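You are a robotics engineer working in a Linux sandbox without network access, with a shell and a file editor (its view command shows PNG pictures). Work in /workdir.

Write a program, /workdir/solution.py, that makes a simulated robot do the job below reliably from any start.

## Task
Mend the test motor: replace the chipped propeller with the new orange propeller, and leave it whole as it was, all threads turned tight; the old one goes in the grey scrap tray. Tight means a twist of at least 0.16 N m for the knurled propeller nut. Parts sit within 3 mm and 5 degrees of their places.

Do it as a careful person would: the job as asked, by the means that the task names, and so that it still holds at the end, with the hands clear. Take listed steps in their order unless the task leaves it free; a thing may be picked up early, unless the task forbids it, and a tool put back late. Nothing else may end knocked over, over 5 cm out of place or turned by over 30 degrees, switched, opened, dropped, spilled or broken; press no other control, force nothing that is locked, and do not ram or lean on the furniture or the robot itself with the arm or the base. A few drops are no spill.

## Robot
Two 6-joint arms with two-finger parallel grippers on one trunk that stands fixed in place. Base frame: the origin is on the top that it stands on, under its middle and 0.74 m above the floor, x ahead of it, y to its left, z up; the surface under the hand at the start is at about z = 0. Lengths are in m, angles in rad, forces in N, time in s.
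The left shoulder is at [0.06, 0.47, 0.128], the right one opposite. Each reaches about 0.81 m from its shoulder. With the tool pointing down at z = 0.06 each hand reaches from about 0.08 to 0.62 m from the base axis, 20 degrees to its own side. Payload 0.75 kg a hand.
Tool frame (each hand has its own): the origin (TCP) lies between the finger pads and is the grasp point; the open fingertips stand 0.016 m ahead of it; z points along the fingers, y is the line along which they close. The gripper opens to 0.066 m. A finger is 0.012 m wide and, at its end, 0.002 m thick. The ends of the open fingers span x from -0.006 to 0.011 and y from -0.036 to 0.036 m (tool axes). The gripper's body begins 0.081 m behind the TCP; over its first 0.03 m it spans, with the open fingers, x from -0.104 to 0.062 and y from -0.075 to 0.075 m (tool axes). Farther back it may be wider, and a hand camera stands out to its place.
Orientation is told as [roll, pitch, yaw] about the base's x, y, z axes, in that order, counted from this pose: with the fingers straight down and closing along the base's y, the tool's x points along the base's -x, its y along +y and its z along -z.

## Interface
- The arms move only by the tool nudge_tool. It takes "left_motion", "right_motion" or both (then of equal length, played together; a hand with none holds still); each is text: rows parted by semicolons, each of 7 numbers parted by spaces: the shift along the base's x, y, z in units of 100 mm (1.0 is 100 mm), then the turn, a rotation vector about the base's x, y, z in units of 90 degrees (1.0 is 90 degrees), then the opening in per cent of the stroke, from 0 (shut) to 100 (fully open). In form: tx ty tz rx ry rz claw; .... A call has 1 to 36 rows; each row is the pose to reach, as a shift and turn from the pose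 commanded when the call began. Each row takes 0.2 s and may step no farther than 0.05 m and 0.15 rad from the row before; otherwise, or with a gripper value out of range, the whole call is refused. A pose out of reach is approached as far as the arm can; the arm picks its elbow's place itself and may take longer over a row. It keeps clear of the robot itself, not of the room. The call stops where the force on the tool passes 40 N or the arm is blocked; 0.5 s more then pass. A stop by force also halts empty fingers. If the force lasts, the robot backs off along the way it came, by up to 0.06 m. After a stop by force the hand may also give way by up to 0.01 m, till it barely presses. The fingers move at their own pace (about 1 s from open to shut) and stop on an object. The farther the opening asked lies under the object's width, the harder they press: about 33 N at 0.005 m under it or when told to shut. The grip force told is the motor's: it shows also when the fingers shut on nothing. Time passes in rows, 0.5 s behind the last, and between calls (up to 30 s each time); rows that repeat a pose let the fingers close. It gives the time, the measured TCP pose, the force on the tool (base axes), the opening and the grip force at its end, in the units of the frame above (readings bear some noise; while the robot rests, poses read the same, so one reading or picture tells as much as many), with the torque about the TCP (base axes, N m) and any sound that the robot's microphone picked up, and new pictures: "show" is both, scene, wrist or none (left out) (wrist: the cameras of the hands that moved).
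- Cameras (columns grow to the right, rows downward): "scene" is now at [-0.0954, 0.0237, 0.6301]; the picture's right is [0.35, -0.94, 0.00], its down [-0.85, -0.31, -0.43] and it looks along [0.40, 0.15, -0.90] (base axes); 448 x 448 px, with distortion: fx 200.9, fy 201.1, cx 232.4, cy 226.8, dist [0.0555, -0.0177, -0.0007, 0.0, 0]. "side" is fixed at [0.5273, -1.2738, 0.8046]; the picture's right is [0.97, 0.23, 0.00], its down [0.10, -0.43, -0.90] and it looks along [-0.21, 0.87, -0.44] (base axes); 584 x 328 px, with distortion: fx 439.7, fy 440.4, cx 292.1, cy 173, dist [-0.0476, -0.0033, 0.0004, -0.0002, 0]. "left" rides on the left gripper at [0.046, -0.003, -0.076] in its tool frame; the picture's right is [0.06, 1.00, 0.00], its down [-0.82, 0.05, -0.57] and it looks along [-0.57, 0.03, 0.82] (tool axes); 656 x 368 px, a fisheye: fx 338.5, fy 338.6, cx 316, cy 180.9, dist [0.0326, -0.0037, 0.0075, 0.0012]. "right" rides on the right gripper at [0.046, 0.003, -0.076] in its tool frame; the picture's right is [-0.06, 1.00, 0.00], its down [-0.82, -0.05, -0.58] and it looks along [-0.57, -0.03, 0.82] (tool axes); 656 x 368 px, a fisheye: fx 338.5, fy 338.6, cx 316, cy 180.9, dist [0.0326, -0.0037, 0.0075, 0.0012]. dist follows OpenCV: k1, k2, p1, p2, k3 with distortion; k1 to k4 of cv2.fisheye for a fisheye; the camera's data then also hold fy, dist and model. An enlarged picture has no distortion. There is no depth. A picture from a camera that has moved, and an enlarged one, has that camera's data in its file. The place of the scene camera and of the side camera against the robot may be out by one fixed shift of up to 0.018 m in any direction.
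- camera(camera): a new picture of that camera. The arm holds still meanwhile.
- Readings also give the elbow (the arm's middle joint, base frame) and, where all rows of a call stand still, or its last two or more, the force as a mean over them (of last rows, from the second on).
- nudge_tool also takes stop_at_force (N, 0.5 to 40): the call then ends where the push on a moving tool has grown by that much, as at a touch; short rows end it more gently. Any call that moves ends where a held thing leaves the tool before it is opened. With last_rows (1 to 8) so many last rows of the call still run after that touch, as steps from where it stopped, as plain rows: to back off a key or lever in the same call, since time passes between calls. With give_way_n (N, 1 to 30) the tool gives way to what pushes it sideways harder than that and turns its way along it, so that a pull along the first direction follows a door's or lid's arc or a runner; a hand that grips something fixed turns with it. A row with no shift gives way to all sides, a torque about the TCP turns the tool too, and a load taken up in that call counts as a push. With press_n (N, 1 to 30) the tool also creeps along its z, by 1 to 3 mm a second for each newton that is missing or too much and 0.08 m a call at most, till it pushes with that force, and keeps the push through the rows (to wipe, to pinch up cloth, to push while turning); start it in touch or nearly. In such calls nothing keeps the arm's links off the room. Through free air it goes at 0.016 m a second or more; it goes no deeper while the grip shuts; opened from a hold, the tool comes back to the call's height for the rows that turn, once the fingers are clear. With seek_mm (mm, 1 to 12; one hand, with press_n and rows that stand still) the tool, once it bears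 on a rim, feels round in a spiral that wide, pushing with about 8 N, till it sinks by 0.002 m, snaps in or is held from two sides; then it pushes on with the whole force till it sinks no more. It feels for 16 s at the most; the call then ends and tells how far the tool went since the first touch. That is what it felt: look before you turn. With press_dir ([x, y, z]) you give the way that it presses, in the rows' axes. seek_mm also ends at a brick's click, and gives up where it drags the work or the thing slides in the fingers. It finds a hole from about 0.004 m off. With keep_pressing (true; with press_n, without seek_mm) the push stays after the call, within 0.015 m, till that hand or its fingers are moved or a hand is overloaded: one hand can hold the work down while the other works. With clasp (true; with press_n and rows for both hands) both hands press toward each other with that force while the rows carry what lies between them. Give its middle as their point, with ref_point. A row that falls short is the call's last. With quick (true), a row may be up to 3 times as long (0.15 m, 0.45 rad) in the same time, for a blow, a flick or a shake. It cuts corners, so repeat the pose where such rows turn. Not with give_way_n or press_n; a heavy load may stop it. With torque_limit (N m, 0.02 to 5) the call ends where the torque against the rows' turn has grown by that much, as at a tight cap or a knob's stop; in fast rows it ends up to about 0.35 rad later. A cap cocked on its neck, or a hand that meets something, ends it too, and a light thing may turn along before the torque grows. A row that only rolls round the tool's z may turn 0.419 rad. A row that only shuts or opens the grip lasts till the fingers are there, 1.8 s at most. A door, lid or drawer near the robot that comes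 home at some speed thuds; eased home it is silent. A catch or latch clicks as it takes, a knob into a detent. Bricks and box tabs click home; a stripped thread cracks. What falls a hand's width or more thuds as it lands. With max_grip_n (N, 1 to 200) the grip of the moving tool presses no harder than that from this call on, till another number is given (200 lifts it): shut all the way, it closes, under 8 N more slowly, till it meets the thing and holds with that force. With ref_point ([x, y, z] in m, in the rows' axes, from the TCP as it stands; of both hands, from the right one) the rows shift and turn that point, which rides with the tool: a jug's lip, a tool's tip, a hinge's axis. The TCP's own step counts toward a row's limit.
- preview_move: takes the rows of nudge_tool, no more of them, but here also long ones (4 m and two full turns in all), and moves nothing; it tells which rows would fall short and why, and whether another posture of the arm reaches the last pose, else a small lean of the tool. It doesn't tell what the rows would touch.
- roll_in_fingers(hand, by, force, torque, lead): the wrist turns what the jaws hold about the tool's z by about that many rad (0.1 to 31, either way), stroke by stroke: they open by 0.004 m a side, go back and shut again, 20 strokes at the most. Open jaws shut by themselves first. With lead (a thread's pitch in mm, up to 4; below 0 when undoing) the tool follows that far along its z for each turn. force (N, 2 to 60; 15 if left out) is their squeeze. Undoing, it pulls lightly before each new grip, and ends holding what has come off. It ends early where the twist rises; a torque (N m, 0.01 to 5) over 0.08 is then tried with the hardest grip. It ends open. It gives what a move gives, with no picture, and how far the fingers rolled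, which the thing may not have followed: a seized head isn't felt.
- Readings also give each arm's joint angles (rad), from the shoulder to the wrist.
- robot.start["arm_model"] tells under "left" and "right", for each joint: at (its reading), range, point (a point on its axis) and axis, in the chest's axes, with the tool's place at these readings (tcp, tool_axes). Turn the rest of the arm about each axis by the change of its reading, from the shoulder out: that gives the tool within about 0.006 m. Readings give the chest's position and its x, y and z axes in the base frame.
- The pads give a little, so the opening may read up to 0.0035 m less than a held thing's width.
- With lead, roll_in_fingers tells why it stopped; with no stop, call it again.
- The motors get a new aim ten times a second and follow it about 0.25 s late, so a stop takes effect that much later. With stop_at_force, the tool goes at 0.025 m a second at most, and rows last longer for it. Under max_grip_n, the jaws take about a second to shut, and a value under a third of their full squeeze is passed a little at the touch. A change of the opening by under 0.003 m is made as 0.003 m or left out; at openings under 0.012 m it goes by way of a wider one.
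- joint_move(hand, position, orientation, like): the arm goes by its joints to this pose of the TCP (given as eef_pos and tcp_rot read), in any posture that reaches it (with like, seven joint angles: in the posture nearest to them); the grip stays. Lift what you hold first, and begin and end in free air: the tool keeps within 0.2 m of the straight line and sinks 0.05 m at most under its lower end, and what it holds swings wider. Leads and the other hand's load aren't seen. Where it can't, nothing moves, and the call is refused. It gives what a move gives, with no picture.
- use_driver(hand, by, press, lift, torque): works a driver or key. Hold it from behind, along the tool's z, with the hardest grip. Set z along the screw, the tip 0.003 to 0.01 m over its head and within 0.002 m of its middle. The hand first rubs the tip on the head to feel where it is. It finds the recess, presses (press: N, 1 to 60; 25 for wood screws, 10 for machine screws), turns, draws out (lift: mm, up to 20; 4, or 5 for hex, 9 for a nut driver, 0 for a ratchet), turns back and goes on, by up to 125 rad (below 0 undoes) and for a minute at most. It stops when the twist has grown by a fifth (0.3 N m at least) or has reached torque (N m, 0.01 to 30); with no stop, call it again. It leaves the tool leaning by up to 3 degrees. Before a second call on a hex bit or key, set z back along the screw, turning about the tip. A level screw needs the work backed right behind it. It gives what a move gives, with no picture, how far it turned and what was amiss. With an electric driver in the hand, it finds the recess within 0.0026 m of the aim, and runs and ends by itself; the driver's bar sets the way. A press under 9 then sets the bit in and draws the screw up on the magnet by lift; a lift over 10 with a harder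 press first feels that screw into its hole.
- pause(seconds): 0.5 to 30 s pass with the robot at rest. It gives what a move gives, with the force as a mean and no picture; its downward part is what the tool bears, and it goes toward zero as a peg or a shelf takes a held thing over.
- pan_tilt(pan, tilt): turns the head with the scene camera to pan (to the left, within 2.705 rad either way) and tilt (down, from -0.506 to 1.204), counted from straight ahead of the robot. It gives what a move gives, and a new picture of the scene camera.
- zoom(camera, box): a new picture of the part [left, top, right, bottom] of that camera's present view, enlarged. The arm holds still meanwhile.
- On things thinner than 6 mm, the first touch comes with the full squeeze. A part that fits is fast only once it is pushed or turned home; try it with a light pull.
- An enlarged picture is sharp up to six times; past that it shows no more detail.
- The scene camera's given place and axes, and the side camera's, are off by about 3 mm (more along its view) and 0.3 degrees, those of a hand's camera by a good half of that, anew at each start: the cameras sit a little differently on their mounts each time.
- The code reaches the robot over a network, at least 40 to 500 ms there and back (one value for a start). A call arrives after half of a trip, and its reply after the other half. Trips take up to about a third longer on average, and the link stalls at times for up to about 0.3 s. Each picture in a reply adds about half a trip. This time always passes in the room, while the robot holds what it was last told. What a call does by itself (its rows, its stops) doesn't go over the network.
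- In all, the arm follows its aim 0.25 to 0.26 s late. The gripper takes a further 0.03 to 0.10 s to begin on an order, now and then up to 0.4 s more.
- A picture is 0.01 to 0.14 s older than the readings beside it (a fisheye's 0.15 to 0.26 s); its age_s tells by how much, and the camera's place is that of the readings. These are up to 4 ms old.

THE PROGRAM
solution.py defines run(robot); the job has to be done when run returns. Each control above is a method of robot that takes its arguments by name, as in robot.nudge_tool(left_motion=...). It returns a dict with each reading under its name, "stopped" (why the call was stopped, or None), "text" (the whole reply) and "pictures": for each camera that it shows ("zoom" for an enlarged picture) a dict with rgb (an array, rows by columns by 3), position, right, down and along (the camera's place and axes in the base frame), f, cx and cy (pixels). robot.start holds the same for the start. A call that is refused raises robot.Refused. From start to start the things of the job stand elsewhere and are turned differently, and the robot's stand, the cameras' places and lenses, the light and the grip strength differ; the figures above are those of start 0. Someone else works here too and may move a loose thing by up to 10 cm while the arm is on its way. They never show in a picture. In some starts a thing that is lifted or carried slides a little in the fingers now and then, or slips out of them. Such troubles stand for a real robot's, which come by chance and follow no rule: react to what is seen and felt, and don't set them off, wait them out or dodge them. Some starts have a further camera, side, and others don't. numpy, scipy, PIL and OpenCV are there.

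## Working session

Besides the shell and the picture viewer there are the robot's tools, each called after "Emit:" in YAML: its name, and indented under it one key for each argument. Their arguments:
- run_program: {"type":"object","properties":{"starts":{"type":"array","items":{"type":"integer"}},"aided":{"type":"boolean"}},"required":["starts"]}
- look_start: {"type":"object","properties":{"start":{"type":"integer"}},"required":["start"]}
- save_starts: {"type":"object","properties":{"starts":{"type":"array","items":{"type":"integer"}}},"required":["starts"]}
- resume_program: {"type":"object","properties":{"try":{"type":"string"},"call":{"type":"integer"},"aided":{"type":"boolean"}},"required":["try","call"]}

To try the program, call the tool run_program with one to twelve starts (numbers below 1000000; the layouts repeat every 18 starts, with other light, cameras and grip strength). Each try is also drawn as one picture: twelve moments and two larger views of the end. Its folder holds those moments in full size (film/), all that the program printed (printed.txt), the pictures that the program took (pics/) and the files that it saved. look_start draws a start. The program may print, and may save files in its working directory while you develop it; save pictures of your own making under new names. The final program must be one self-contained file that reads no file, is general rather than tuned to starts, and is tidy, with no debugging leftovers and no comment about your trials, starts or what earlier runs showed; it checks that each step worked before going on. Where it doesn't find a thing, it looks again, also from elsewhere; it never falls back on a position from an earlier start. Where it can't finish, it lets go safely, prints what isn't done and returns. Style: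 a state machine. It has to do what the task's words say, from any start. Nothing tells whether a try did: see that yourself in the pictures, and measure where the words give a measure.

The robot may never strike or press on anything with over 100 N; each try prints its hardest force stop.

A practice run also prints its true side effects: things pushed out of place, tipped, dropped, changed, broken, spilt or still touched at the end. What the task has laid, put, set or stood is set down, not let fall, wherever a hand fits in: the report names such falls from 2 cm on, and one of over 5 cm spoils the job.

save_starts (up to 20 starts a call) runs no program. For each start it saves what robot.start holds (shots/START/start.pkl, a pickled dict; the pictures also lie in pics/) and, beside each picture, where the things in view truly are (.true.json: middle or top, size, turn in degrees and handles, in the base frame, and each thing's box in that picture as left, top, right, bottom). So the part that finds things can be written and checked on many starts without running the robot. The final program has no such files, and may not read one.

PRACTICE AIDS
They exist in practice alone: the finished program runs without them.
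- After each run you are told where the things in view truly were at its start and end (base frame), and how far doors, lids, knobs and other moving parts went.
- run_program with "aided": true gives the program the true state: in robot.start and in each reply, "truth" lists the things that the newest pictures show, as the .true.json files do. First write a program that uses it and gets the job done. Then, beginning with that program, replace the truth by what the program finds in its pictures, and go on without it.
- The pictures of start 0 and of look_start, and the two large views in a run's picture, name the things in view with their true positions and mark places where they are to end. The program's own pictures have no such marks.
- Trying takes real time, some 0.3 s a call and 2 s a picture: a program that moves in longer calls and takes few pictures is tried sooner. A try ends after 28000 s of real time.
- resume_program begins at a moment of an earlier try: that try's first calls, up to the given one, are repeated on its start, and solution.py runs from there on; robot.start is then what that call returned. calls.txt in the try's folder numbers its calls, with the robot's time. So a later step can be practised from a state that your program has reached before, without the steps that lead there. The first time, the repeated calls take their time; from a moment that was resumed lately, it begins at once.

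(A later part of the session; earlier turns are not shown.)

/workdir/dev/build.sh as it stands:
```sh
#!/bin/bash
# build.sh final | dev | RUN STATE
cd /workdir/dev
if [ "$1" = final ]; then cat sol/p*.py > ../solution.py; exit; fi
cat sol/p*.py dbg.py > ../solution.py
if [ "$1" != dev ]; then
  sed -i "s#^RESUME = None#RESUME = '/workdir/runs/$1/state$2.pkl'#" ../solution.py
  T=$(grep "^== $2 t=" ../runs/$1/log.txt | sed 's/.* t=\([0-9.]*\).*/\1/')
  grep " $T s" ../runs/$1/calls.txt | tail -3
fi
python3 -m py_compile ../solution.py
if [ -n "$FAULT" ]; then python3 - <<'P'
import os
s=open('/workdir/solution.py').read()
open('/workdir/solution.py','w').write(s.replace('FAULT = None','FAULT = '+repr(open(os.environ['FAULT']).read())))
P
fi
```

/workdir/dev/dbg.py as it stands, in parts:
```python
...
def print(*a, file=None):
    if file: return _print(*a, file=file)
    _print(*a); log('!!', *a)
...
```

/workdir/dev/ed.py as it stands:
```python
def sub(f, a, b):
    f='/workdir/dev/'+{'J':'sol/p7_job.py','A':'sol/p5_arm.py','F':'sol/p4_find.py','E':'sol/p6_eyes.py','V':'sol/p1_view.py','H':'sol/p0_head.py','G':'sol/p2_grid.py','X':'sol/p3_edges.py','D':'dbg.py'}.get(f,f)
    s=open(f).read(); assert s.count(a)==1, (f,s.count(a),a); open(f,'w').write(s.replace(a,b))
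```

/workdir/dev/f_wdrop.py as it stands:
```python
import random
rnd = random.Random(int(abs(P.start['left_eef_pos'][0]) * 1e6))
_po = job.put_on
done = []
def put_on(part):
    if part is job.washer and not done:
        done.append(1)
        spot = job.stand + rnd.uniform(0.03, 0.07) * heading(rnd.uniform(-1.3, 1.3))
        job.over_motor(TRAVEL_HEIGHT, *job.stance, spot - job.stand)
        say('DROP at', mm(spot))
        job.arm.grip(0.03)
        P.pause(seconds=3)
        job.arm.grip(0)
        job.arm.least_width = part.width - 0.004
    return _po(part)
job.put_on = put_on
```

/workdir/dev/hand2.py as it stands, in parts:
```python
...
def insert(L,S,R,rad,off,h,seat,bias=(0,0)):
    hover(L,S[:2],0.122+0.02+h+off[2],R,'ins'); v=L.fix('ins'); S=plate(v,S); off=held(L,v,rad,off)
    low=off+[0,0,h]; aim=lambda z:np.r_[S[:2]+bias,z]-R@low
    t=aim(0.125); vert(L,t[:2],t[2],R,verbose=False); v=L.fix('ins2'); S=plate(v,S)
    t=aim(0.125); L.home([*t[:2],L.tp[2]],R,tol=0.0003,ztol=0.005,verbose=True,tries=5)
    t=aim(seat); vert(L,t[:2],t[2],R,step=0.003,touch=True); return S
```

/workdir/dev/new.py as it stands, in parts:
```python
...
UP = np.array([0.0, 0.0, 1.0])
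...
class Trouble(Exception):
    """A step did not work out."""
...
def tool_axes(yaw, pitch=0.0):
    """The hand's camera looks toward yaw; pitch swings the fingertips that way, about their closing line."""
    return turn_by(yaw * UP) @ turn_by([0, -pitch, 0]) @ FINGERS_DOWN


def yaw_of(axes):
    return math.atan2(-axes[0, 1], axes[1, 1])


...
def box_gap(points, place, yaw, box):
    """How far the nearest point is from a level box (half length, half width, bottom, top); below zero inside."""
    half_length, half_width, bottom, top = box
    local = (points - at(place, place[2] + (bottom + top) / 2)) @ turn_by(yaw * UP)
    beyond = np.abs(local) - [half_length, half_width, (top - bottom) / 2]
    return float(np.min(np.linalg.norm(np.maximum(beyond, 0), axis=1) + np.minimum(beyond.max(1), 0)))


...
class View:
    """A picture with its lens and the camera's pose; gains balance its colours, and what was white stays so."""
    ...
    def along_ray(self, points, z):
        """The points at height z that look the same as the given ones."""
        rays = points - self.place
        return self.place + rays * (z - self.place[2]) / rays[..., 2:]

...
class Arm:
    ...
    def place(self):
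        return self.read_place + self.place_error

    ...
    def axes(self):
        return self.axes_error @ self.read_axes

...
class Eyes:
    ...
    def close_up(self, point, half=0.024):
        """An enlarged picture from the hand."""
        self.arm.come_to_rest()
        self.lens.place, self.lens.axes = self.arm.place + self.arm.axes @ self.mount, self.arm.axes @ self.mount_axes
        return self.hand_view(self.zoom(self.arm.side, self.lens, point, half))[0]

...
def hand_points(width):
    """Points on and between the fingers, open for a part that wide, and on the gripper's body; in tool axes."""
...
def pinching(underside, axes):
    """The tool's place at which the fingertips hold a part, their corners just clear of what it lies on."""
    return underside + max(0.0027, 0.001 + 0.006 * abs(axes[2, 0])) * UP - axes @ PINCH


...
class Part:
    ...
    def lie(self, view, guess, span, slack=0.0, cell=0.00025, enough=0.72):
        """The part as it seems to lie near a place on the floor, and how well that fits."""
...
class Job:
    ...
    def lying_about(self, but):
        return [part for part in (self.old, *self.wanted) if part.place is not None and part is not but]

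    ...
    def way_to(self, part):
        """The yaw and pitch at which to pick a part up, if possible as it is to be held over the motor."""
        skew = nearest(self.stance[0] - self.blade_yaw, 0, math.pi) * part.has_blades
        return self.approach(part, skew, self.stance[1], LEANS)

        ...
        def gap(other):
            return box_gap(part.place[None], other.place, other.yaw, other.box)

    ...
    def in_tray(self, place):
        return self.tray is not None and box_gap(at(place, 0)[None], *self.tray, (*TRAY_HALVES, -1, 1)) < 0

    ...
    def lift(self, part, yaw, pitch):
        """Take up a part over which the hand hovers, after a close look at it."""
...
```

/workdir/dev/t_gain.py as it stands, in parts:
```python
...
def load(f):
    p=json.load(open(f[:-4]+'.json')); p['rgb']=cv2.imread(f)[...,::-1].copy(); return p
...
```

```bash
cd /workdir/dev; python3 - <<'P'
from ed import sub
sub('J','''        undone = [f"the {part.name} is not on the motor" for part in self.wanted if part not in self.on_motor]
        undone += ["the chipped propeller is not in the tray"] * (not self.scrapped)
        undone += ["the propeller is not straight"] * self.crooked
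        undone += ["the nut is not tight"] * (self.nut_state != "tight")
        undone += ["the spinner has not snapped home"] * (not self.snapped)
        print("Not done: " + "; ".join(undone or ["the last check failed"]) + ".")
''','''        checks = {f"the {part.name} is not on the motor": part in self.on_motor for part in self.wanted}
        checks["the chipped propeller is not in the tray"] = self.scrapped
        checks["the propeller is not straight"] = not self.crooked
        checks["the nut is not tight"] = self.nut_state == "tight"
        checks["the spinner has not snapped home"] = self.snapped
        undone = [fault for fault, passed in checks.items() if not passed]
        print("Not done: " + "; ".join(undone or ["the last check failed"]) + ".")
''')
P
cd ../runs; for s in 102; do echo "#### $s"; awk '/DROP at/{p=1} p' 081_start$s/log.txt | grep -E "^==|likely|^!!|find washer|lie washer|DROP|approach" | sed 's/array//g; s/\[motorsta[^]]*\][^]]*\]//; s/\[white[^]]*\][^]]*\]//; s/\[chipp[^]]*\][^]]*\]//; s/\[orang[^]]*\][^]]*\]//; s/\[knurl[^]]*\][^]]*\]//; s/  */ /g' | grep -v "likely \[\]" | cut -c1-170 | head -90; done
```

```text
#### 102
 DROP at [413. 107.6 0. ]
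!! PUT_ON (washer): it is no longer in the fingers
== 15 t=484.2 SEARCH washer [thickwas [422. 116. 16.] -68 0] 
 find washer [391.9 133.9 98.5] d [ 0.1 -2.5 1.5] 0.64
 likely [([544.7, 207.2, 0. ]), ([544.4, 207.2, 0. ])]
 approach [544.7 207.2 0. ] [180. 0.]
 find washer [557.5 222.5 8. ] d [12.8 15.3 0. ] 0.22
 lie washer [542.7 187.2 0. ] 181 58 0.54
 find washer [541.7 188.8 8. ] d [-1. 1.6 -0. ] 0.16
 lie washer [542.5 188. -0. ] 181 61 0.52
 likely [([355.9, -13.4, 4. ]), ([359.1, -13.4, 4. ])]
 approach [355.9 -13.4 4. ] [56.2 0. ]
 find washer [347.4 -10.8 12. ] d [-8.4 2.6 0. ] 0.23
 lie washer [341.9 -6.6 4. ] 108 86 0.45
 find washer [347.9 -9.8 12. ] d [ 6.1 -3.2 -0. ] 0.26
 lie washer [346.9 -10.1 4. ] 250 35 0.35
 likely [([544.8, 207.1, 0. ])]
 likely [([398.5, 84.8, 12. ])]
== 16 t=594.8 TAKE_OFF new propeller [thickwas [422. 116. 16.] -68 0] 
== 17 t=627.1 SET_ASIDE new propeller [thickwas [422. 116. 16.] -68 0] 
 approach [271. 230. 0.] [94.2 -0.2]
== 18 t=647.3 PICK_UP washer [thickwas [422. 116. 16.] -68 0] 
 approach [398.5 84.8 12. ] [292.5 -11.5]
 find washer [408.1 64.7 20. ] d [ 9.6 -20.1 -0. ] 0.18
 lie washer [386.5 70. 12. ] 88 101 0.28
!! PICK_UP (washer): it is not where it was
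== 19 t=660.6 SEARCH washer [thickwas [422. 116. 16.] -68 0] 
 find washer [392.2 137.6 99.4] d [0.4 1.1 2.4] 0.24
 likely [([440.4, 112.2, 12. ]), ([440.4, 112.2, 12. ]), ([356.8, -14.7, 4. ]), ([544.9, 206.7, 0. ]), ([359.3, -15.4, 4. ])]
 approach [440.4 112.2 12. ] [303.8 -11.5]
 find washer [439.5 111.6 20. ] d [-0.9 -0.7 -0. ] 0.34
 approach [356.8 -14.7 4. ] [45. 0.]
 find washer [347.3 -11. 12. ] d [-9.5 3.8 -0. ] 0.23
 lie washer [333.2 -9.5 4. ] 118 84 0.49
 find washer [340. -13.8 12. ] d [ 6.7 -4.2 -0. ] 0.08
 lie washer [328.7 -3.3 4. ] 118 90 0.23
 approach [544.9 206.7 0. ] [180. 0.]
 find washer [557.5 223.9 8. ] d [12.6 17.2 -0. ] 0.2
 lie washer [542.5 187.5 0. ] 182 57 0.51
 find washer [541.9 189.1 8. ] d [-0.7 1.6 -0. ] 0.16
 lie washer [542.8 187.7 0. ] 183 64 0.73
 approach [542.8 187.7 -0. ] [183.4 0. ]
== 20 t=721.6 PICK_UP new propeller [thickwas [422. 116. 16.] -68 0] 
 approach [270.3 229.8 0. ] [271.7 0. ]
 approach [270.3 229.8 0. ] [271.7 0. ]
 approach [271.9 229.8 0. ] [269.8 0. ]
== 21 t=748.6 PUT_ON new propeller [thickwas [422. 116. 16.] -68 0] 
== 22 t=785.4 PICK_UP washer [thickwas [422. 116. 16.] -68 0] 
 approach [542.8 187.7 -0. ] [183.4 0. ]
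 find washer [544. 207.9 8. ] d [ 1.2 20.2 -0. ] 0.17
 lie washer [548. 206.9 0. ] 101 86 0.53
 find washer [545. 207.8 8. ] d [-3. 0.9 0. ] 0.14
 lie washer [547.7 204.9 0. ] 100 87 0.41
!! PICK_UP (washer): it is not where it was
== 23 t=804.5 SEARCH washer [thickwas [422. 116. 16.] -68 0] 
 find washer [392.1 134.2 98.5] d [ 0.1 -2.3 1.5] 0.62
 likely [([544.9, 206.6, 0. ])]
 approach [544.9 206.6 0. ] [183.4 0. ]
 find washer [544.8 203.9 8. ] d [-0.1 -2.8 -0. ] 0.19
 lie washer [548.1 206.2 0. ] 94 90 0.48
 find washer [545.3 202.4 8. ] d [-2.8 -3.8 0. ] 0.16
 lie washer [548.1 205.5 0. ] 95 90 0.51
 likely [([359.3, -13.9, 4. ]), ([359.6, -13.9, 4. ]), ([480.5, 143. , 0. ]), ([ 299.4, -109.2, 4. ])]
 approach [359.3 -13.9 4. ] [408.4 0. ]
 find washer [348.1 -10.9 12. ] d [-11.2 3. -0. ] 0.24
 lie washer [335.3 -8.7 4. ] 119 85 0.45
 find washer [341.5 -13.2 12. ] d [ 6.2 -4.5 0. ] 0.12
 lie washer [330.5 -2.4 4. ] 108 90 0.2
 approach [480.5 143. 0. ] [363.4 0. ]
 find washer [465.4 137.8 8. ] d [-15.1 -5.2 0. ] 0.35
 lie washer [463.3 137.8 -0. ] 1 62 0.46
 find washer [466.5 138.2 8. ] d [ 3.3 0.4 -0. ] 0.33
!! While looking for the washer: the hand cannot get at that place
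 likely [([439.5, 111.7, 12. ]), ([439.5, 111.7, 12. ]), ([546.3, 153.4, 0. ]), ([546.3, 153.7, 0. ])]
 approach [439.5 111.7 12. ] [307.1 -11.5]
 find washer [439.4 111.5 20. ] d [-0.1 -0.3 -0. ] 0.42
 find washer [439.9 111.6 20. ] d [0.5 0.1 0. ] 0.94
 approach [439.9 111.6 12. ] [307.1 -11.5]
== 24 t=932.0 TAKE_OFF new propeller [thickwas [422. 116. 16.] -68 0] 
== 25 t=963.4 SET_ASIDE new propeller [thickwas [422. 116. 16.] -68 0] 
 approach [271. 230. 0.] [91.8 -0.4]
== 26 t=983.9 PICK_UP washer [thickwas [422. 116. 16.] -68 0] 
 approach [439.9 111.6 12. ] [295.9 -11.5]
 find washer [439.4 111.7 20. ] d [-0.6 0.1 -0. ] 0.33
!! PICK_UP (washer): it is not where it was
== 27 t=997.2 SEARCH washer [thickwas [422. 116. 16.] -68 0] 
 find washer [392. 135.9 96.8] d [ 0.1 -0.2 -0.2] 0.24
 likely [([440.3, 112.2, 12. ]), ([480.9, 143.8, 0. ]), ([359.3, -13.8, 4. ]), ([359. , -13.8, 4. ])]
 approach [440.3 112.2 12. ] [295.9 -11.5]
 find washer [422.7 127.3 20. ] d [-17.6 15.1 0. ] 0.38
```

```bash
cd /workdir/runs; awk '/DROP at/{p=1} p' 081_start915/log.txt | sed 's/array//g; s/\[motorsta[^]]*\][^]]*\]//; s/\[white[^]]*\][^]]*\]//; s/\[chipp[^]]*\][^]]*\]//; s/\[orang[^]]*\][^]]*\]//; s/\[knurl[^]]*\][^]]*\]//; s/  */ /g' | tail -32 | cut -c1-200; for s in 919 306; do echo "#### $s"; awk '/DROP at/{p=1} p' 081_start$s/log.txt | grep -E "^==|likely|^!!|find washer|lie washer|DROP" | sed 's/array//g; s/\[motorsta[^]]*\][^]]*\]//; s/\[white[^]]*\][^]]*\]//; s/\[chipp[^]]*\][^]]*\]//; s/\[orang[^]]*\][^]]*\]//; s/\[knurl[^]]*\][^]]*\]//; s/  */ /g' | grep -v "likely \[\]" | grep -E "^==|likely|^!!| 0\.[6-9][0-9]*$" | cut -c1-150 | head -32; done; sed -n '/def turn_over/,/def put_on/p' ../dev/new.py
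```

```text
!! PICK_UP (washer): a move was stopped (left hand out of reach, approached as far as the arm can)
 creep [-0.4 0.3 -0.3]
== 28 t=913.6 PICK_UP washer [thickwas [191. 445. 4.] 178 180] 
 approach [208.9 440.4 0. ] [303.8 -34.4]
 creep [ 0.2 -0.5 -0.2]
 look 917.2 True [16.1 -6.1 -0.5] [ 0.2 -1.8 3.6] tcp [251.2 378.7 150. ]
 find washer [208.6 440.2 8. ] d [-0.2 -0.3 0. ] 0.91
 blades 2.2 0.0
 approach [208.6 440.2 0. ] [303.8 -34.4]
 SHORT 922.6 nudge_tool ["row 10 (row 10: the arm would meet the robot's body; short by 0.004 m and 0.0 rad)"]
!! PICK_UP (washer): a move was stopped (left hand out of reach, approached as far as the arm can)
 creep [ 0. 0.5 -0.7]
== 29 t=927.6 PICK_UP washer [thickwas [191. 445. 4.] 178 180] 
 approach [208.6 440.2 0. ] [303.8 -34.4]
 creep [ 0.7 -0.5 -0.6]
 look 931.2 True [16.2 -5.7 -0.9] [ 0.1 -1.9 3.6] tcp [250.8 377.2 148.5]
 find washer [208.9 440. 8. ] d [ 0.3 -0.2 0. ] 0.91
 blades -0.4 0.0
 approach [208.9 440. 0. ] [303.8 -34.4]
 SHORT 936.7 nudge_tool ["row 10 (row 10: the arm would meet the robot's body; short by 0.009 m and 0.0 rad)"]
!! PICK_UP (washer): a move was stopped (left hand out of reach, approached as far as the arm can)
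 creep [-0.1 0.4 -0.3]
== 30 t=941.5 PICK_UP washer [thickwas [191. 445. 4.] 178 180] 
 approach [208.9 440. 0. ] [303.8 -34.4]
 creep [ 0.4 -0.8 -0.2]
 look 945.0 True [16.1 -5.8 -0.5] [ 0.3 -1.9 3.6] tcp [253. 376. 148.3]
 find washer [208.8 440.1 8. ] d [-0.1 0.1 -0. ] 0.89
 blades -1.0 0.0
 approach [208.8 440.1 0. ] [303.8 -34.4]
 SHORT 950.3 nudge_tool ["row 10 (row 10: the arm would meet the robot's body; short by 0.009 m and 0.0 rad)"]
!! PICK_UP (washer): a move was stopped (left hand out of reach, approached as far as the arm can)
== 31 t=955.1 PICK_UP washer [thickwas [191. 445. 4.] 178 180] 
#### 919
!! PUT_ON (washer): it is no longer in the fingers
== 15 t=454.0 SEARCH washer [thickwas [311. 152. 16.] -112 0] 
 likely [([324.8, 70.7, 12. ]), ([335. , 77.7, 12. ])]
 likely [([205.9, 97.5, 0. ]), ([205.9, 97.8, 0. ]), ([50.4, 24.6, 0. ])]
!! While looking for the washer: the hand cannot get at that place
 likely [([362.7, -21.9, 4. ]), ([365.2, -21.9, 4. ]), ([322.4, 48.5, 12. ]), ([382.7, -83.9, 0. ]), ([380.9, -82.5, 4. ])]
 lie washer [360.3 -95.9 -0. ] 298 60 0.6
 likely [([361.7, -21.3, 4. ]), ([330.9, 67.7, 12. ])]
 likely [([283.8, 124.3, 12. ]), ([307.3, 167.4, 12. ]), ([286.3, 126. , 12. ])]
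== 16 t=608.2 TAKE_OFF new propeller [thickwas [311. 152. 16.] -112 0] 
== 17 t=635.0 SET_ASIDE new propeller [thickwas [311. 152. 16.] -112 0] 
== 18 t=654.6 PICK_UP washer [thickwas [311. 152. 16.] -112 0] 
!! PICK_UP (washer): it is not where it was
== 19 t=661.7 SEARCH washer [thickwas [311. 152. 16.] -112 0] 
 likely [([339.2, 107.5, 12. ]), ([331.1, 106.1, 12. ])]
!! While looking for the washer: the hand cannot get at that place
 likely [([50.7, 24.5, 0. ]), ([200.3, 96.3, 0. ])]
!! While looking for the washer: the hand cannot get at that place
 likely [([383.4, -82.7, 4. ])]
 lie washer [371. -87.9 4. ] 297 60 0.61
 likely [([339.7, 107.9, 12. ]), ([362.1, -21.4, 4. ]), ([336.9, 106.8, 12. ]), ([ 342.5, -102.3, 4. ])]
 likely [([328. , 147.7, 12. ]), ([327.9, 147.7, 12. ]), ([251.6, 91. , 12. ]), ([257.9, 95.6, 12. ])]
 likely [([331.5, 144.5, 12. ]), ([327.5, 147.8, 12. ]), ([327.5, 147.9, 12. ])]
 likely [([120.4, 661.8, 0. ]), ([116.2, 646. , 0. ])]
!! While looking for the washer: the hand cannot get at that place
!! While looking for the washer: the hand cannot get at that place
 likely [([ 12.2, 463.9, 0. ]), ([ 12.5, 463.9, 0. ]), ([ 12.2, 464.2, 0. ]), ([ 12.5, 463.5, 0. ]), ([-116.4, 446. , 0. ])]
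!! While looking for the washer: the hand cannot get at that place
 likely [([ 171.6, -194.2, 4. ])]
 lie washer [ 162.4 -182.2 4. ] 28 92 0.67
 lie washer [ 161.2 -180.2 4. ] 28 93 0.66
!! SEARCH (washer): it cannot be found
#### 306
!! PUT_ON (washer): it is no longer in the fingers
== 15 t=435.0 SEARCH washer [thickwas [406. 42. 4.] -126 180] 
 find washer [340. 77.8 99.3] d [-1.2 -1.7 2.3] 0.6
 likely [([ 122.1, -141.5, 4. ])]
!! While looking for the washer: the hand cannot get at that place
 likely [([ 369.4, -107. , 4. ]), ([ 371.9, -107.7, 4. ]), ([487.8, -83.9, 0. ])]
!! While looking for the washer: the hand cannot get at that place
 lie washer [486.1 -86.4 0. ] 65 100 0.73
== 16 t=505.0 PICK_UP washer [thickwas [406. 42. 4.] -126 180] 
 lie washer [482.4 -84.5 -0. ] 64 99 0.62
!! PICK_UP (washer): it is not where it was
== 17 t=510.8 SEARCH washer [thickwas [406. 42. 4.] -126 180] 
 likely [([487.5, -85. , 0. ]), ([ 372.6, -107.8, 4. ]), ([ 371.9, -107.4, 4. ])]
 lie washer [497.1 -89.8 0. ] 77 94 0.66
 lie washer [504.4 -91.8 0. ] 72 96 0.62
!! While looking for the washer: the hand cannot get at that place
 likely [([421.2, 37.2, 0. ])]
 find washer [422.1 36.9 8. ] d [ 0.9 -0.3 0. ] 0.95
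== 18 t=560.1 PICK_UP washer [thickwas [406. 42. 4.] -126 180] 
 find washer [422.1 37.5 8. ] d [-0. 0.6 0. ] 0.94
 find washer [422.2 37.5 8. ] d [0.1 0.1 0. ] 0.84
== 19 t=580.6 TURN_OVER washer [thickwas [406. 41. 168.] -128 173] 
 find washer [327.2 292.4 36.9] d [2. 2.8 5.2] 0.9
 find washer [325.3 286. 8. ] d [ 0.2 -1.4 -0. ] 0.99
== 20 t=689.4 PICK_UP washer [thickwas [325. 291. 4.] -28 0] 
 find washer [343. 285.6 8. ] d [18. -1.4 0. ] 0.95
 find washer [342.4 285.2 8. ] d [-0.6 -0.4 -0. ] 0.99
== 21 t=713.2 PUT_ON washer [thickwas [322. 285. 169.] -29 1] 
 find washer [316.4 120.3 169.7] d [-0.3 0.2 -3.3] 0.74
 find washer [342.8 82.5 139.2] d [-0.4 0.5 0.1] 0.74
 find washer [341.9 79.5 96.8] d [ 0.4 -0. -0.2] 0.67
== 22 t=743.2 PICK_UP nut [thickwas [325. 84. 93.] 157 0] 
    def turn_over(self, part):
        """Tip a ring onto its rim, take it anew from above, and tip it on to its other face."""
        spot, yaw = self.tipping_spot(part)
        part.place, radius = spot, part.width / 2
        self.lay_down(part)
        self.hover(part, yaw + math.pi, TIP_BACK)
        self.eyes.look()
        self.lift(part, yaw + math.pi, TIP_BACK)
        self.travel(at(spot, 0.06), yaw, TIP_FORTH)
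        self.tip_down(part, spot, yaw, TIP_FORTH)
        self.swing(at(spot, radius + 0.004), yaw, 0.0)
        self.eyes.look()
        part.yaw, part.tilt, part.upside_down = yaw, math.pi / 2, False
        self.grasp_tipped(part, at(spot, radius), tool_axes(yaw))
        self.tip_down(part, spot, yaw, TIP_FORTH)
        self.back_away()

    def put_on(self, part):
```

```bash
cd /workdir/dev; python3 - <<'P'
from ed import sub
sub('J','''        if part.is_ring and 0.35 < score < 0.8:
            seen, score = part.lie(self.eyes.close_up(seen.place + part.height * UP, 0.035), seen.place, 0.008)
''','''        if part.is_ring and score < 0.8:
            seen, score = part.lie(self.eyes.close_up(part.place + part.height * UP, 0.04), part.place, 0.025)
''')
sub('J','''                part.balked += (yaw_of(axes),)
                raise Trouble("the fingers met something")
''','''                raise Trouble("the fingers met something")
''')
sub('J','''            raise Trouble("it is not where it was")
        self.lift(part, *way)
''','''            raise Trouble("it is not where it was")
        try:
            self.lift(part, *way)
        except Trouble:
            part.balked += way[:1] * (part is not self.lost and part is not self.held)
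            raise
''')
P
cat sol/p*.py > new.py; FAULT=f_wdrop.py ./build.sh dev; python3 - <<'P'
import sys,json,glob,time,numpy as np,cv2,os
sys.path.insert(0,'/workdir/dev')
import new as S
w=S.Part("washer", 0.008, 0.023, 0.089, (0.0043, 0.0105), S.STEEL, 20)
f=sorted(glob.glob('/workdir/runs/079_start906/pics/*_zoom.png'))[-17]
p=json.load(open(f[:-4]+'.json')); p['rgb']=cv2.imread(f)[...,::-1].copy(); v=S.View(p)
g=v.along_ray(v.place+v.axes[:,2],0)
t=time.process_time(); print(w.lie(v,g,0.025,enough=2)[1]); print(time.process_time()-t)
P
```

```text
0.2474206104874611
0.6240959100000001
```

Emit:
run_program:
  starts: [919,102,920,913,917]
  aided: true

```text
start 919: the program ran to its end; ended at 1425 s after 1072 calls; force stops 0; side effects: none; picture: runs/082_start919/film.png
truly, at the start (base frame, m): motor test stand middle [0.273, 0.125, 0.061], turned -114.0 degrees; orange propeller middle [0.361, 0.307, 0.006], turned -30.0 degrees; white spinner cone middle [0.273, 0.125, 0.115], turned -114.0 degrees; chipped propeller middle [0.277, 0.134, 0.083], turned -114.0 degrees; scrap top [0.241, -0.099, 0.004], turned -62.0 degrees; red plug middle [0.378, -0.493, 0.006], turned -90.0 degrees; white plug middle [0.374, -0.447, 0.006], turned -90.0 degrees; white plug middle [0.374, -0.343, 0.006], turned -90.0 degrees; purple hard-case pack middle [0.472, -0.625, 0.028], turned -90.0 degrees; white lead middle [0.279, -0.395, 0.002]; yellow plug middle [0.355, -0.29, 0.006], turned -90.0 degrees; yellow supply lead middle [0.316, -0.251, 0.003]; leaflet middle [0.621, 0.043, 0.133], turned -93.0 degrees
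truly, at the end (base frame, m): motor test stand middle [0.271, 0.127, 0.061], turned -114.0 degrees; orange propeller middle [0.271, 0.127, 0.083], turned 65.0 degrees; white spinner cone middle [0.271, 0.127, 0.115], turned -114.0 degrees; chipped propeller middle [0.251, -0.096, 0.01], turned -151.0 degrees; scrap top [0.24, -0.097, 0.004], turned -62.0 degrees; red plug middle [0.378, -0.493, 0.006], turned -90.0 degrees; white plug middle [0.374, -0.447, 0.006], turned -90.0 degrees; white plug middle [0.374, -0.343, 0.006], turned -90.0 degrees; white lead middle [0.279, -0.395, 0.002]; purple hard-case pack middle [0.472, -0.625, 0.028], turned -90.0 degrees; yellow plug middle [0.355, -0.29, 0.006], turned -90.0 degrees; yellow supply lead middle [0.316, -0.251, 0.003]
PUT_ON (washer): it is no longer in the fingers
While looking for the washer: the hand cannot get at that place
While looking for the washer: the hand cannot get at that place
PICK_UP (washer): it is not where it was
The motor is mended.

start 102: the program ran to its end; ended at 1191 s after 841 calls; force stops 0; side effects: none; picture: runs/082_start102/film.png
truly, at the start (base frame, m): motor test stand middle [0.375, 0.141, 0.061], turned -92.0 degrees; orange propeller middle [0.365, 0.355, 0.006], turned -48.0 degrees; white spinner cone middle [0.375, 0.141, 0.115], turned -92.0 degrees; chipped propeller middle [0.375, 0.151, 0.083], turned -92.0 degrees; scrap top [0.229, -0.085, 0.004], turned -66.0 degrees; white plug middle [0.374, -0.447, 0.006], turned -90.0 degrees; red plug middle [0.378, -0.493, 0.006], turned -90.0 degrees; white plug middle [0.374, -0.343, 0.006], turned -90.0 degrees; white lead middle [0.279, -0.395, 0.002]; purple hard-case pack middle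 [0.472, -0.625, 0.028], turned -90.0 degrees; yellow plug middle [0.355, -0.29, 0.006], turned -90.0 degrees; yellow supply lead middle [0.316, -0.251, 0.003]; grey scrap tray middle [0.229, -0.085, 0.011], turned -66.0 degrees
truly, at the end (base frame, m): motor test stand middle [0.375, 0.141, 0.061], turned -92.0 degrees; orange propeller middle [0.376, 0.141, 0.083], turned 89.0 degrees; white spinner cone middle [0.375, 0.141, 0.115], turned -92.0 degrees; chipped propeller middle [0.239, -0.082, 0.01], turned -155.0 degrees; scrap top [0.229, -0.085, 0.004], turned -66.0 degrees; white plug middle [0.374, -0.447, 0.006], turned -90.0 degrees; red plug middle [0.378, -0.493, 0.006], turned -90.0 degrees; white plug middle [0.374, -0.343, 0.006], turned -90.0 degrees; white lead middle [0.279, -0.395, 0.002]; purple hard-case pack middle [0.472, -0.625, 0.028], turned -90.0 degrees; yellow plug middle [0.355, -0.29, 0.006], turned -90.0 degrees; yellow supply lead middle [0.316, -0.251, 0.003]
PUT_ON (washer): it is no longer in the fingers
The new propeller is not straight, so it has to come off again.
SNAP_ON (spinner): it does not snap home
The motor is mended.

start 920: the program ran to its end; ended at 1306 s after 850 calls; force stops 0; side effects: none; picture: runs/082_start920/film.png
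truly, at the start (base frame, m): motor test stand middle [0.376, 0.106, 0.061], turned -44.0 degrees; orange propeller middle [0.288, 0.234, 0.006], turned 177.0 degrees; white spinner cone middle [0.376, 0.106, 0.115], turned -44.0 degrees; chipped propeller middle [0.369, 0.113, 0.083], turned -44.0 degrees; scrap top [0.215, -0.078, 0.004], turned -105.0 degrees; grey scrap tray middle [0.215, -0.078, 0.011], turned -105.0 degrees; yellow supply lead middle [0.266, -0.201, 0.003]; leaflet middle [0.593, 0.125, 0.133], turned -91.0 degrees; yellow plug middle [0.305, -0.24, 0.006], turned -90.0 degrees; white plug middle [0.324, -0.293, 0.006], turned -90.0 degrees; white lead middle [0.229, -0.345, 0.002]; white plug middle [0.324, -0.397, 0.006], turned -90.0 degrees
truly, at the end (base frame, m): motor test stand middle [0.375, 0.106, 0.061], turned -44.0 degrees; orange propeller middle [0.375, 0.105, 0.083], turned -44.0 degrees; white spinner cone middle [0.375, 0.106, 0.115], turned -43.0 degrees; chipped propeller middle [0.224, -0.083, 0.01], turned 166.0 degrees; scrap top [0.215, -0.078, 0.004], turned -105.0 degrees; red plug middle [0.328, -0.443, 0.006], turned -90.0 degrees; white plug middle [0.324, -0.397, 0.006], turned -90.0 degrees; white lead middle [0.229, -0.345, 0.002]; white plug middle [0.324, -0.293, 0.006], turned -90.0 degrees; purple hard-case pack middle [0.422, -0.575, 0.028], turned -90.0 degrees; yellow plug middle [0.305, -0.24, 0.006], turned -90.0 degrees; yellow supply lead middle [0.266, -0.201, 0.003]; grey scrap tray middle [0.215, -0.078, 0.011], turned -105.0 degrees
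PUT_ON (washer): it is no longer in the fingers
The new propeller is not straight, so it has to come off again.
The motor is mended.

start 913: the program ran to its end; ended at 480 s after 406 calls; force stops 0; side effects: none; picture: runs/082_start913/film.png
truly, at the start (base frame, m): motor test stand middle [0.326, 0.129, 0.061], turned -97.0 degrees; orange propeller middle [0.274, 0.304, 0.006], turned 30.0 degrees; white spinner cone middle [0.326, 0.129, 0.115], turned -97.0 degrees; chipped propeller middle [0.327, 0.139, 0.083], turned -97.0 degrees; scrap top [0.277, -0.07, 0.004], turned -73.0 degrees; red plug middle [0.378, -0.493, 0.006], turned -90.0 degrees; white plug middle [0.374, -0.447, 0.006], turned -90.0 degrees; white plug middle [0.374, -0.343, 0.006], turned -90.0 degrees; white lead middle [0.279, -0.395, 0.002]; purple hard-case pack middle [0.472, -0.625, 0.028], turned -90.0 degrees; yellow plug middle [0.355, -0.29, 0.006], turned -90.0 degrees; yellow supply lead middle [0.316, -0.251, 0.003]; leaflet middle [0.618, 0.117, 0.133], turned -87.0 degrees
truly, at the end (base frame, m): motor test stand middle [0.326, 0.129, 0.061], turned -97.0 degrees; orange propeller middle [0.346, 0.316, 0.006], turned 31.0 degrees; thick washer middle [0.362, 0.284, 0.004], turned 92.0 degrees; knurled propeller nut middle [0.464, 0.217, 0.007], turned 51.0 degrees; white spinner cone middle [0.458, 0.301, 0.024], turned 37.0 degrees; chipped propeller middle [0.285, -0.069, 0.01], turned -162.0 degrees; scrap top [0.277, -0.07, 0.004], turned -73.0 degrees; white plug middle [0.374, -0.447, 0.006], turned -90.0 degrees; red plug middle [0.378, -0.493, 0.006], turned -90.0 degrees; white plug middle [0.374, -0.343, 0.006], turned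 -90.0 degrees; white lead middle [0.279, -0.395, 0.002]; purple hard-case pack middle [0.472, -0.625, 0.028], turned -90.0 degrees; yellow plug middle [0.355, -0.29, 0.006], turned -90.0 degrees; yellow supply lead middle [0.316, -0.251, 0.003]
PICK_UP (new propeller): it is not where it was
PICK_UP (new propeller): the fingers met something
PICK_UP (new propeller): the fingers met something
PICK_UP (new propeller): the fingers met something
PICK_UP (new propeller): the fingers met something
PICK_UP (new propeller): the fingers met something
PICK_UP (new propeller): the fingers met something
PICK_UP (new propeller): the fingers met something
PICK_UP (new propeller): the fingers met something
PICK_UP (new propeller): the fingers met something
Not done: the new propeller is not on the motor; the washer is not on the motor; the nut is not on the motor; the spinner is not on the motor; the nut is not tight; the spinner has not snapped home.

start 917: the program ran to its end; ended at 1185 s after 977 calls; force stops 0; side effects: none; picture: runs/082_start917/film.png
truly, at the start (base frame, m): motor test stand middle [0.265, 0.255, 0.061], turned -146.0 degrees; orange propeller middle [0.412, 0.281, 0.006], turned 99.0 degrees; white spinner cone middle [0.265, 0.255, 0.115], turned -146.0 degrees; chipped propeller middle [0.273, 0.26, 0.083], turned -146.0 degrees; scrap top [0.342, 0.029, 0.004], turned -102.0 degrees; purple hard-case pack middle [0.472, -0.525, 0.028], turned -90.0 degrees; red plug middle [0.378, -0.393, 0.006], turned -90.0 degrees; white plug middle [0.374, -0.347, 0.006], turned -90.0 degrees; white lead middle [0.279, -0.295, 0.002]; white plug middle [0.374, -0.243, 0.006], turned -90.0 degrees; yellow plug middle [0.355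, -0.19, 0.006], turned -90.0 degrees; leaflet middle [0.617, 0.147, 0.133], turned -90.0 degrees; yellow supply lead middle [0.316, -0.151, 0.003]; grey scrap tray middle [0.342, 0.029, 0.011], turned -102.0 degrees; green receiver battery middle [0.358, -0.85, 0.015], turned -6.0 degrees
truly, at the end (base frame, m): motor test stand middle [0.265, 0.255, 0.061], turned -146.0 degrees; orange propeller middle [0.265, 0.255, 0.083], turned -146.0 degrees; white spinner cone middle [0.265, 0.255, 0.115], turned -136.0 degrees; chipped propeller middle [0.335, 0.026, 0.01], turned 166.0 degrees; scrap top [0.342, 0.029, 0.004], turned -102.0 degrees; purple hard-case pack middle [0.472, -0.525, 0.028], turned -90.0 degrees; red plug middle [0.378, -0.393, 0.006], turned -90.0 degrees; white plug middle [0.374, -0.347, 0.006], turned -90.0 degrees; white lead middle [0.279, -0.295, 0.002]; white plug middle [0.374, -0.243, 0.006], turned -90.0 degrees; yellow plug middle [0.355, -0.19, 0.006], turned -90.0 degrees; yellow supply lead middle [0.316, -0.151, 0.003]; green receiver battery middle [0.358, -0.85, 0.015], turned -6.0 degrees
PICK_UP (new propeller): it is not where it was
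PUT_ON (washer): it is no longer in the fingers
PICK_UP (washer): it is not where it was
While looking for the washer: the hand cannot get at that place
While looking for the washer: the hand cannot get at that place
The motor is mended.
```

```bash
cd /workdir/runs; f() { sed 's/array//g; s/\[motorsta[^]]*\][^]]*\]//; s/\[white[^]]*\][^]]*\]//; s/\[chipp[^]]*\][^]]*\]//; s/\[knurl[^]]*\][^]]*\]//; s/  */ /g' | cut -c1-190; }; awk '/PICK_UP new/{p=1} p' 082_start913/log.txt | grep -v creep | f | head -50; echo; awk '/== .* PUT_ON spinner/{p=1} p' 082_start102/log.txt | grep -v creep | f | head -60; ls 082_start913/pics | tail -12
```

```text
== 11 t=299.0 PICK_UP new propeller [orangpro [274. 304. 6.] 30 0] [thickwas [359. 286. 4.] 93 0] 
 grip 300.2 47.0 47.0 tcp [295.6 -72.3 188.7] F [ 5.4 -11.7 3.7]
 approach [293.9 301.2 0. ] [27.3 0. ]
 look 305.9 True [18.2 -7.3 0.8] [ 0.1 -2.4 5.9] tcp [269.6 291.4 149.2]
 find new propeller [291.5 299.6 12. ] d [-2.5 -1.6 -0. ] 0.97
 blades 30.4 0.62
 approach [291.5 299.6 0. ] [207.5 0. ]
 look 318.6 True [16.9 -5.1 -0.1] [ 0. -2.2 5.5] tcp [287. 300.5 41.2]
 find new propeller [292. 295.4 12. ] d [ 0.6 -4.2 -0. ] 0.21
!! PICK_UP (new propeller): it is not where it was
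== 12 t=323.3 SEARCH new propeller [orangpro [346. 316. 6.] 31 0] [thickwas [359. 286. 4.] 93 0] 
 likely [([364.8, 311.8, 0. ]), ([364.8, 311.9, 0. ])]
 approach [364.8 311.8 0. ] [207.5 0. ]
 look 338.3 True [17.9 -4.6 -0.3] [ 0.9 -2.2 5.9] tcp [392. 326.4 148.7]
 find new propeller [362.8 311.4 12. ] d [-2. -0.5 0. ] 0.97
 blades 31.2 0.73
 approach [362.8 311.4 0. ] [208.3 0. ]
== 13 t=339.6 PICK_UP new propeller [orangpro [346. 316. 6.] 31 0] [thickwas [359. 286. 4.] 93 0] 
 approach [362.8 311.4 0. ] [208.3 0. ]
 approach [362.8 311.4 0. ] [208.3 0. ]
 look 341.7 True [17.8 -4.3 -0.3] [ 0.9 -2.1 6. ] tcp [389.4 326.2 151.1]
 find new propeller [362.9 311. 12. ] d [ 0.2 -0.4 0. ] 0.98
 blades 31.0 0.7
 approach [362.9 311. 0. ] [208.1 0. ]
 look 346.3 True [17.2 -4.9 0. ] [ 0.6 -2. 5.4] tcp [359. 308.6 43. ]
 find new propeller [363.1 311. 12. ] d [0.2 0. 0. ] 0.99
 settle 348.2 [0.4 0.2 0.4]
 slide 351.4 False [-0.9 0.5 -2. ] z 24.1 F [-0.6 -0.7 16.8]
!! PICK_UP (new propeller): the fingers met something
== 14 t=355.2 PICK_UP new propeller [orangpro [346. 316. 6.] 31 0] [thickwas [359. 286. 4.] 93 0] 
 approach [362.9 311. 0. ] [208.1 0. ]
 approach [362.9 311. 0. ] [208.1 0. ]
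 look 357.4 True [18. -4.5 -0. ] [ 0.9 -2.1 5.9] tcp [388.8 326.1 148.4]
 find new propeller [363.3 311.7 12. ] d [0.3 0.7 0. ] 0.97
 blades 31.2 0.7
 approach [363.3 311.7 0. ] [208.3 0. ]
 look 361.9 True [17.5 -4.9 0.5] [ 0.6 -2. 5.4] tcp [359.5 309.9 42.7]
 find new propeller [363.3 311. 12. ] d [ 0. -0.6 0. ] 0.99
 settle 361.9 [ 1.2 -0.3 0. ]
 slide 365.6 False [-0.4 0.4 -2.8] z 24.9 F [-0.3 1.8 19.1]
!! PICK_UP (new propeller): the fingers met something
== 15 t=369.5 PICK_UP new propeller [orangpro [346. 316. 6.] 31 0] [thickwas [360. 286. 4.] 93 0] 
 approach [363.3 311.7 0. ] [208.3 0. ]
 approach [363.3 311.7 0. ] [208.3 0. ]
 look 371.6 True [17.8 -4.5 -0.3] [ 0.9 -2.2 5.9] tcp [390.3 327.4 147.7]
 find new propeller [363.5 311.4 12. ] d [ 0.2 -0.2 0. ] 0.97
 blades 31.0 0.71
 approach [363.5 311.4 0. ] [208.1 0. ]
 look 376.2 True [17.3 -4.9 0.1] [ 0.7 -2. 5.5] tcp [359.9 309.9 42.6]
 find new propeller [363.1 310.9 12. ] d [-0.5 -0.5 0. ] 0.99

== 26 t=1110.5 PUT_ON spinner [orangpro [376. 141. 83.] 89 0] [thickwas [376. 141. 93.] -177 0] 
 settle 1115.7 [-1. -0. -1.2]
 look 1116.9 True [13. -2.2 1.8] [-2.4 4.3 4.9] tcp [348.9 157. 186.8]
 find spinner [348. 152.6 214.4] d [-1.3 -0.6 -0.1] 0.73
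 hold True [ 4.1 1.3 -27.6] -45.1
 tip [391.8 135.9] d [-0.2 0.1] 0.93
 settle 1120.7 [-0.3 -0.4 0.3]
 look 1121.9 True [14. -1.3 1.5] [-2.8 4.2 5.2] tcp [394.3 141.6 151.1]
 find spinner [393.8 136.9 178.8] d [ 1. -0.7 0.1] 0.68
 hold True [ 4.8 0.3 -27.7] -45.1
 settle 1127.2 [ 0. -0.2 -0.4]
 slide 1132.0 True [0.5 0.7 0.6] z 136.8 F [ 6.5 -6.7 3.9]
 slide 1139.8 True [-0.2 0.3 -0.2] z 112.6 F [ 1. -1.1 3.9]
 grip 1141.1 55.0 55.2 tcp [392.6 140.8 112.4] F [-1.9 2.9 -1.9]
 grip 1142.5 61.0 61.4 tcp [392.9 140.3 112.4] F [ 2.7 -4.2 2.9]
 settle 1144.4 [-0.3 -0.6 -1.6]
 look 1145.7 True [14.1 -1.3 1.3] [-2.8 4.3 5. ] tcp [392.5 139.1 167.4]
 find spinner [392.2 136.2 139.9] d [0.4 0.3 0.9] 0.62
 recog spinner 0.62 tint 0.68 0.31
 find nut [386. 136.8 113.4] d [-5.7 0.9 2. ] 0.07
 recog nut 0.05 tint 0.93 0.86
 plate [392.4 136.3] 88.4 0.48
 blades 88.0 0.5
== 27 t=1145.7 SNAP_ON spinner [orangpro [376. 141. 83.] 89 0] [thickwas [376. 141. 93.] -177 0] 
 settle 1145.7 [-0.7 -0.2 -2.4]
 look 1145.7 True [14.1 -1.2 1.3] [-2.8 4.3 5. ] tcp [392.5 139.2 167.4]
 find spinner [392.2 136.6 139. ] d [0.4 0.7 0. ] 0.66
 grip 1149.1 16.0 16.5 tcp [392.7 138.9 168.6] F [ 2.7 -3.4 0.2]
 settle 1151.0 [ 0.2 -0.4 -0.6]
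 slide 1156.7 True [-0. -0.4 0.2] z 151.2 F [-2.6 2.2 2.2]
 STOP 1157.8 nudge_tool stopped in row 1 (left hand): the held thing left the tool; the commanded pose is now the measured one
 press 1159.9 None tcp [392.1 140. 160.9] F [-5. 5.8 -5.9] 15.6
 grip 1162.6 61.0 61.2 tcp [392.4 140. 161.4] F [-1.2 0.8 -1.7]
!! SNAP_ON (spinner): it does not snap home
== 28 t=1165.0 SNAP_ON spinner [orangpro [376. 141. 83.] 89 0] [thickwas [376. 141. 93.] -177 0] 
 settle 1166.3 [-0.1 0.4 1. ]
 look 1167.6 True [14.1 -1.2 1.5] [-2.8 4.3 5.1] tcp [392.5 139.2 163.1]
 find spinner [392. 136.9 139. ] d [-0.2 0.3 0. ] 0.72
 grip 1169.9 16.0 16.3 tcp [392.4 139.2 162.9] F [-2.7 3.8 -2.2]
 settle 1169.9 [-0.3 0.7 0. ]
 slide 1175.6 True [-0.1 -0.2 0. ] z 151.4 F [ 6.2 -7.9 4.2]
 SOUND 1177.1 heard: snap {'heard': 'snap'}
 press 1178.7 None tcp [391.5 141.7 164.1] F [-7.7 5.7 -5. ] 15.8
 grip 1181.4 61.0 60.5 tcp [391.7 141.6 164.4] F [ 1.3 -1.1 0.5]
== 29 t=1182.5 INSPECT [orangpro [376. 141. 83.] 89 0] [thickwas [376. 141. 93.] -177 0] 
 settle 1183.7 [-0.3 -0.1 1.9]
 look 1184.9 True [14.1 -1.1 1.3] [-2.8 4.3 5. ] tcp [392.5 140. 167. ]
 find spinner [392.3 136.2 139. ] d [ 0.3 -0.7 -0. ] 0.68
 plate [392.4 136.2] 88.3 0.46
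 blades 88.6 0.5
== 30 t=1190.8 DONE [orangpro [376. 141. 83.] 89 0] [thickwas [376. 141. 93.] -177 0] 
!! The motor is mended.
421_left.json
421_left.png
425_left.json
425_left.png
426_zoom.json
426_zoom.png
435_left.json
435_left.png
440_left.json
440_left.png
441_zoom.json
441_zoom.png
```

```bash
cd /workdir/runs/082_start913/pics; python3 -c "
import cv2,numpy as np
a=[cv2.imread(f) for f in ['435_left.png','440_left.png']]
cv2.imwrite('/tmp/a.png',np.hstack(a))"; grep -n "SET_ASIDE washer" -A14 ../log.txt | grep -E "approach|find washer|slide" | cut -c1-150; grep "^== 13 " ../log.txt | cut -c1-60; grep -E "339\.[0-9] s|338\.[0-9] s" ../calls.txt
```

```text
145-    approach [376. 281.   0.] [270.   -0.1]
150-    find washer [376.3 277.9  33.5] d [ 0.2 -1.5  0.1] 0.94
153-    slide 244.6 True [-0.1  0.9 -0.3] z 26.9 F [3.1 0.  3.2]
154-    slide 246.2 True [-0.8 -0.4 -0.6] z 21.7 F [ 1.4 -0.7  4. ]
== 13 t=339.6 PICK_UP new propeller [motorsta [326. 129.  61
267 338.3 s pause
268 338.4 s camera
269 339.6 s nudge_tool
```

View /tmp/a.png

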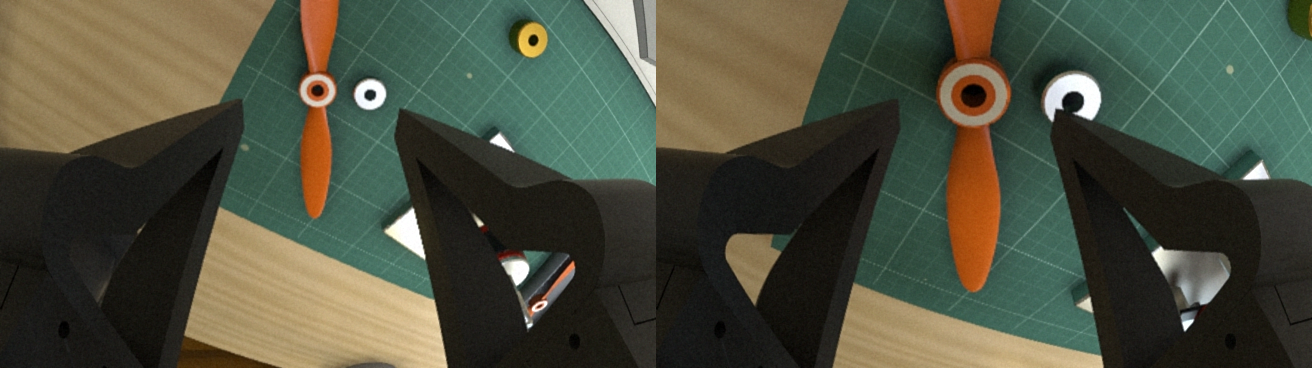

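```bash
cd /workdir/dev; python3 - <<'P'
from ed import sub
sub('J','''        def gap(other):
            return box_gap(part.place[None], other.place, other.yaw, other.box)

        near = [other for other in self.lying_about(part) if gap(other) < 0.06 and not self.in_tray(other.place)]
        if near:
            try:
                self.way_to(part)
            except Trouble:
                return min(near, key=gap)
        return None
''','''        def gap(other, points=part.place[None]):
            return box_gap(points, other.place, other.yaw, other.box)

        near = [other for other in self.lying_about(part) if gap(other) < 0.06 and not self.in_tray(other.place)]
        if near:
            with suppress(Trouble):
                axes = tool_axes(*self.way_to(part))
                fingers = pinching(part.place, axes) + hand_points(part.width)[0] @ axes.T
                near = [other for other in near if gap(other, fingers) < 0.003 + 0.005 * len(part.balked)]
        return min(near, key=gap, default=None)
''')
sub('H','''from collections import Counter
''','''from collections import Counter
from contextlib import suppress
''')
P
cat sol/p*.py > new.py; ./build.sh 082_start913 13; grep -n "^FAULT\|^RESUME" ../solution.py
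```

```text
269 339.6 s nudge_tool
2041:RESUME = '/workdir/runs/082_start913/state13.pkl'
2043:FAULT = None
```

Emit:
resume_program:
  try: "082_start913"
  call: 269
  aided: true

```text
start 913: the program ran to its end; ended at 741 s after 341 calls; force stops 0; side effects: none; picture: runs/083_start913/film.png
truly, at the start (base frame, m): motor test stand middle [0.326, 0.129, 0.061], turned -97.0 degrees; orange propeller middle [0.274, 0.304, 0.006], turned 30.0 degrees; white spinner cone middle [0.326, 0.129, 0.115], turned -97.0 degrees; chipped propeller middle [0.327, 0.139, 0.083], turned -97.0 degrees; scrap top [0.277, -0.07, 0.004], turned -73.0 degrees; red plug middle [0.378, -0.493, 0.006], turned -90.0 degrees; white plug middle [0.374, -0.447, 0.006], turned -90.0 degrees; white plug middle [0.374, -0.343, 0.006], turned -90.0 degrees; white lead middle [0.279, -0.395, 0.002]; purple hard-case pack middle [0.472, -0.625, 0.028], turned -90.0 degrees; yellow plug middle [0.355, -0.29, 0.006], turned -90.0 degrees; yellow supply lead middle [0.316, -0.251, 0.003]; leaflet middle [0.618, 0.117, 0.133], turned -87.0 degrees
truly, at the end (base frame, m): motor test stand middle [0.325, 0.13, 0.061], turned -97.0 degrees; orange propeller middle [0.326, 0.129, 0.083], turned -98.0 degrees; white spinner cone middle [0.325, 0.13, 0.115], turned -97.0 degrees; chipped propeller middle [0.285, -0.069, 0.01], turned -162.0 degrees; scrap top [0.277, -0.07, 0.004], turned -73.0 degrees; white plug middle [0.374, -0.447, 0.006], turned -90.0 degrees; red plug middle [0.378, -0.493, 0.006], turned -90.0 degrees; white plug middle [0.374, -0.343, 0.006], turned -90.0 degrees; white lead middle [0.279, -0.395, 0.002]; purple hard-case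 pack middle [0.472, -0.625, 0.028], turned -90.0 degrees; yellow plug middle [0.355, -0.29, 0.006], turned -90.0 degrees; yellow supply lead middle [0.316, -0.251, 0.003]
The motor is mended.
```

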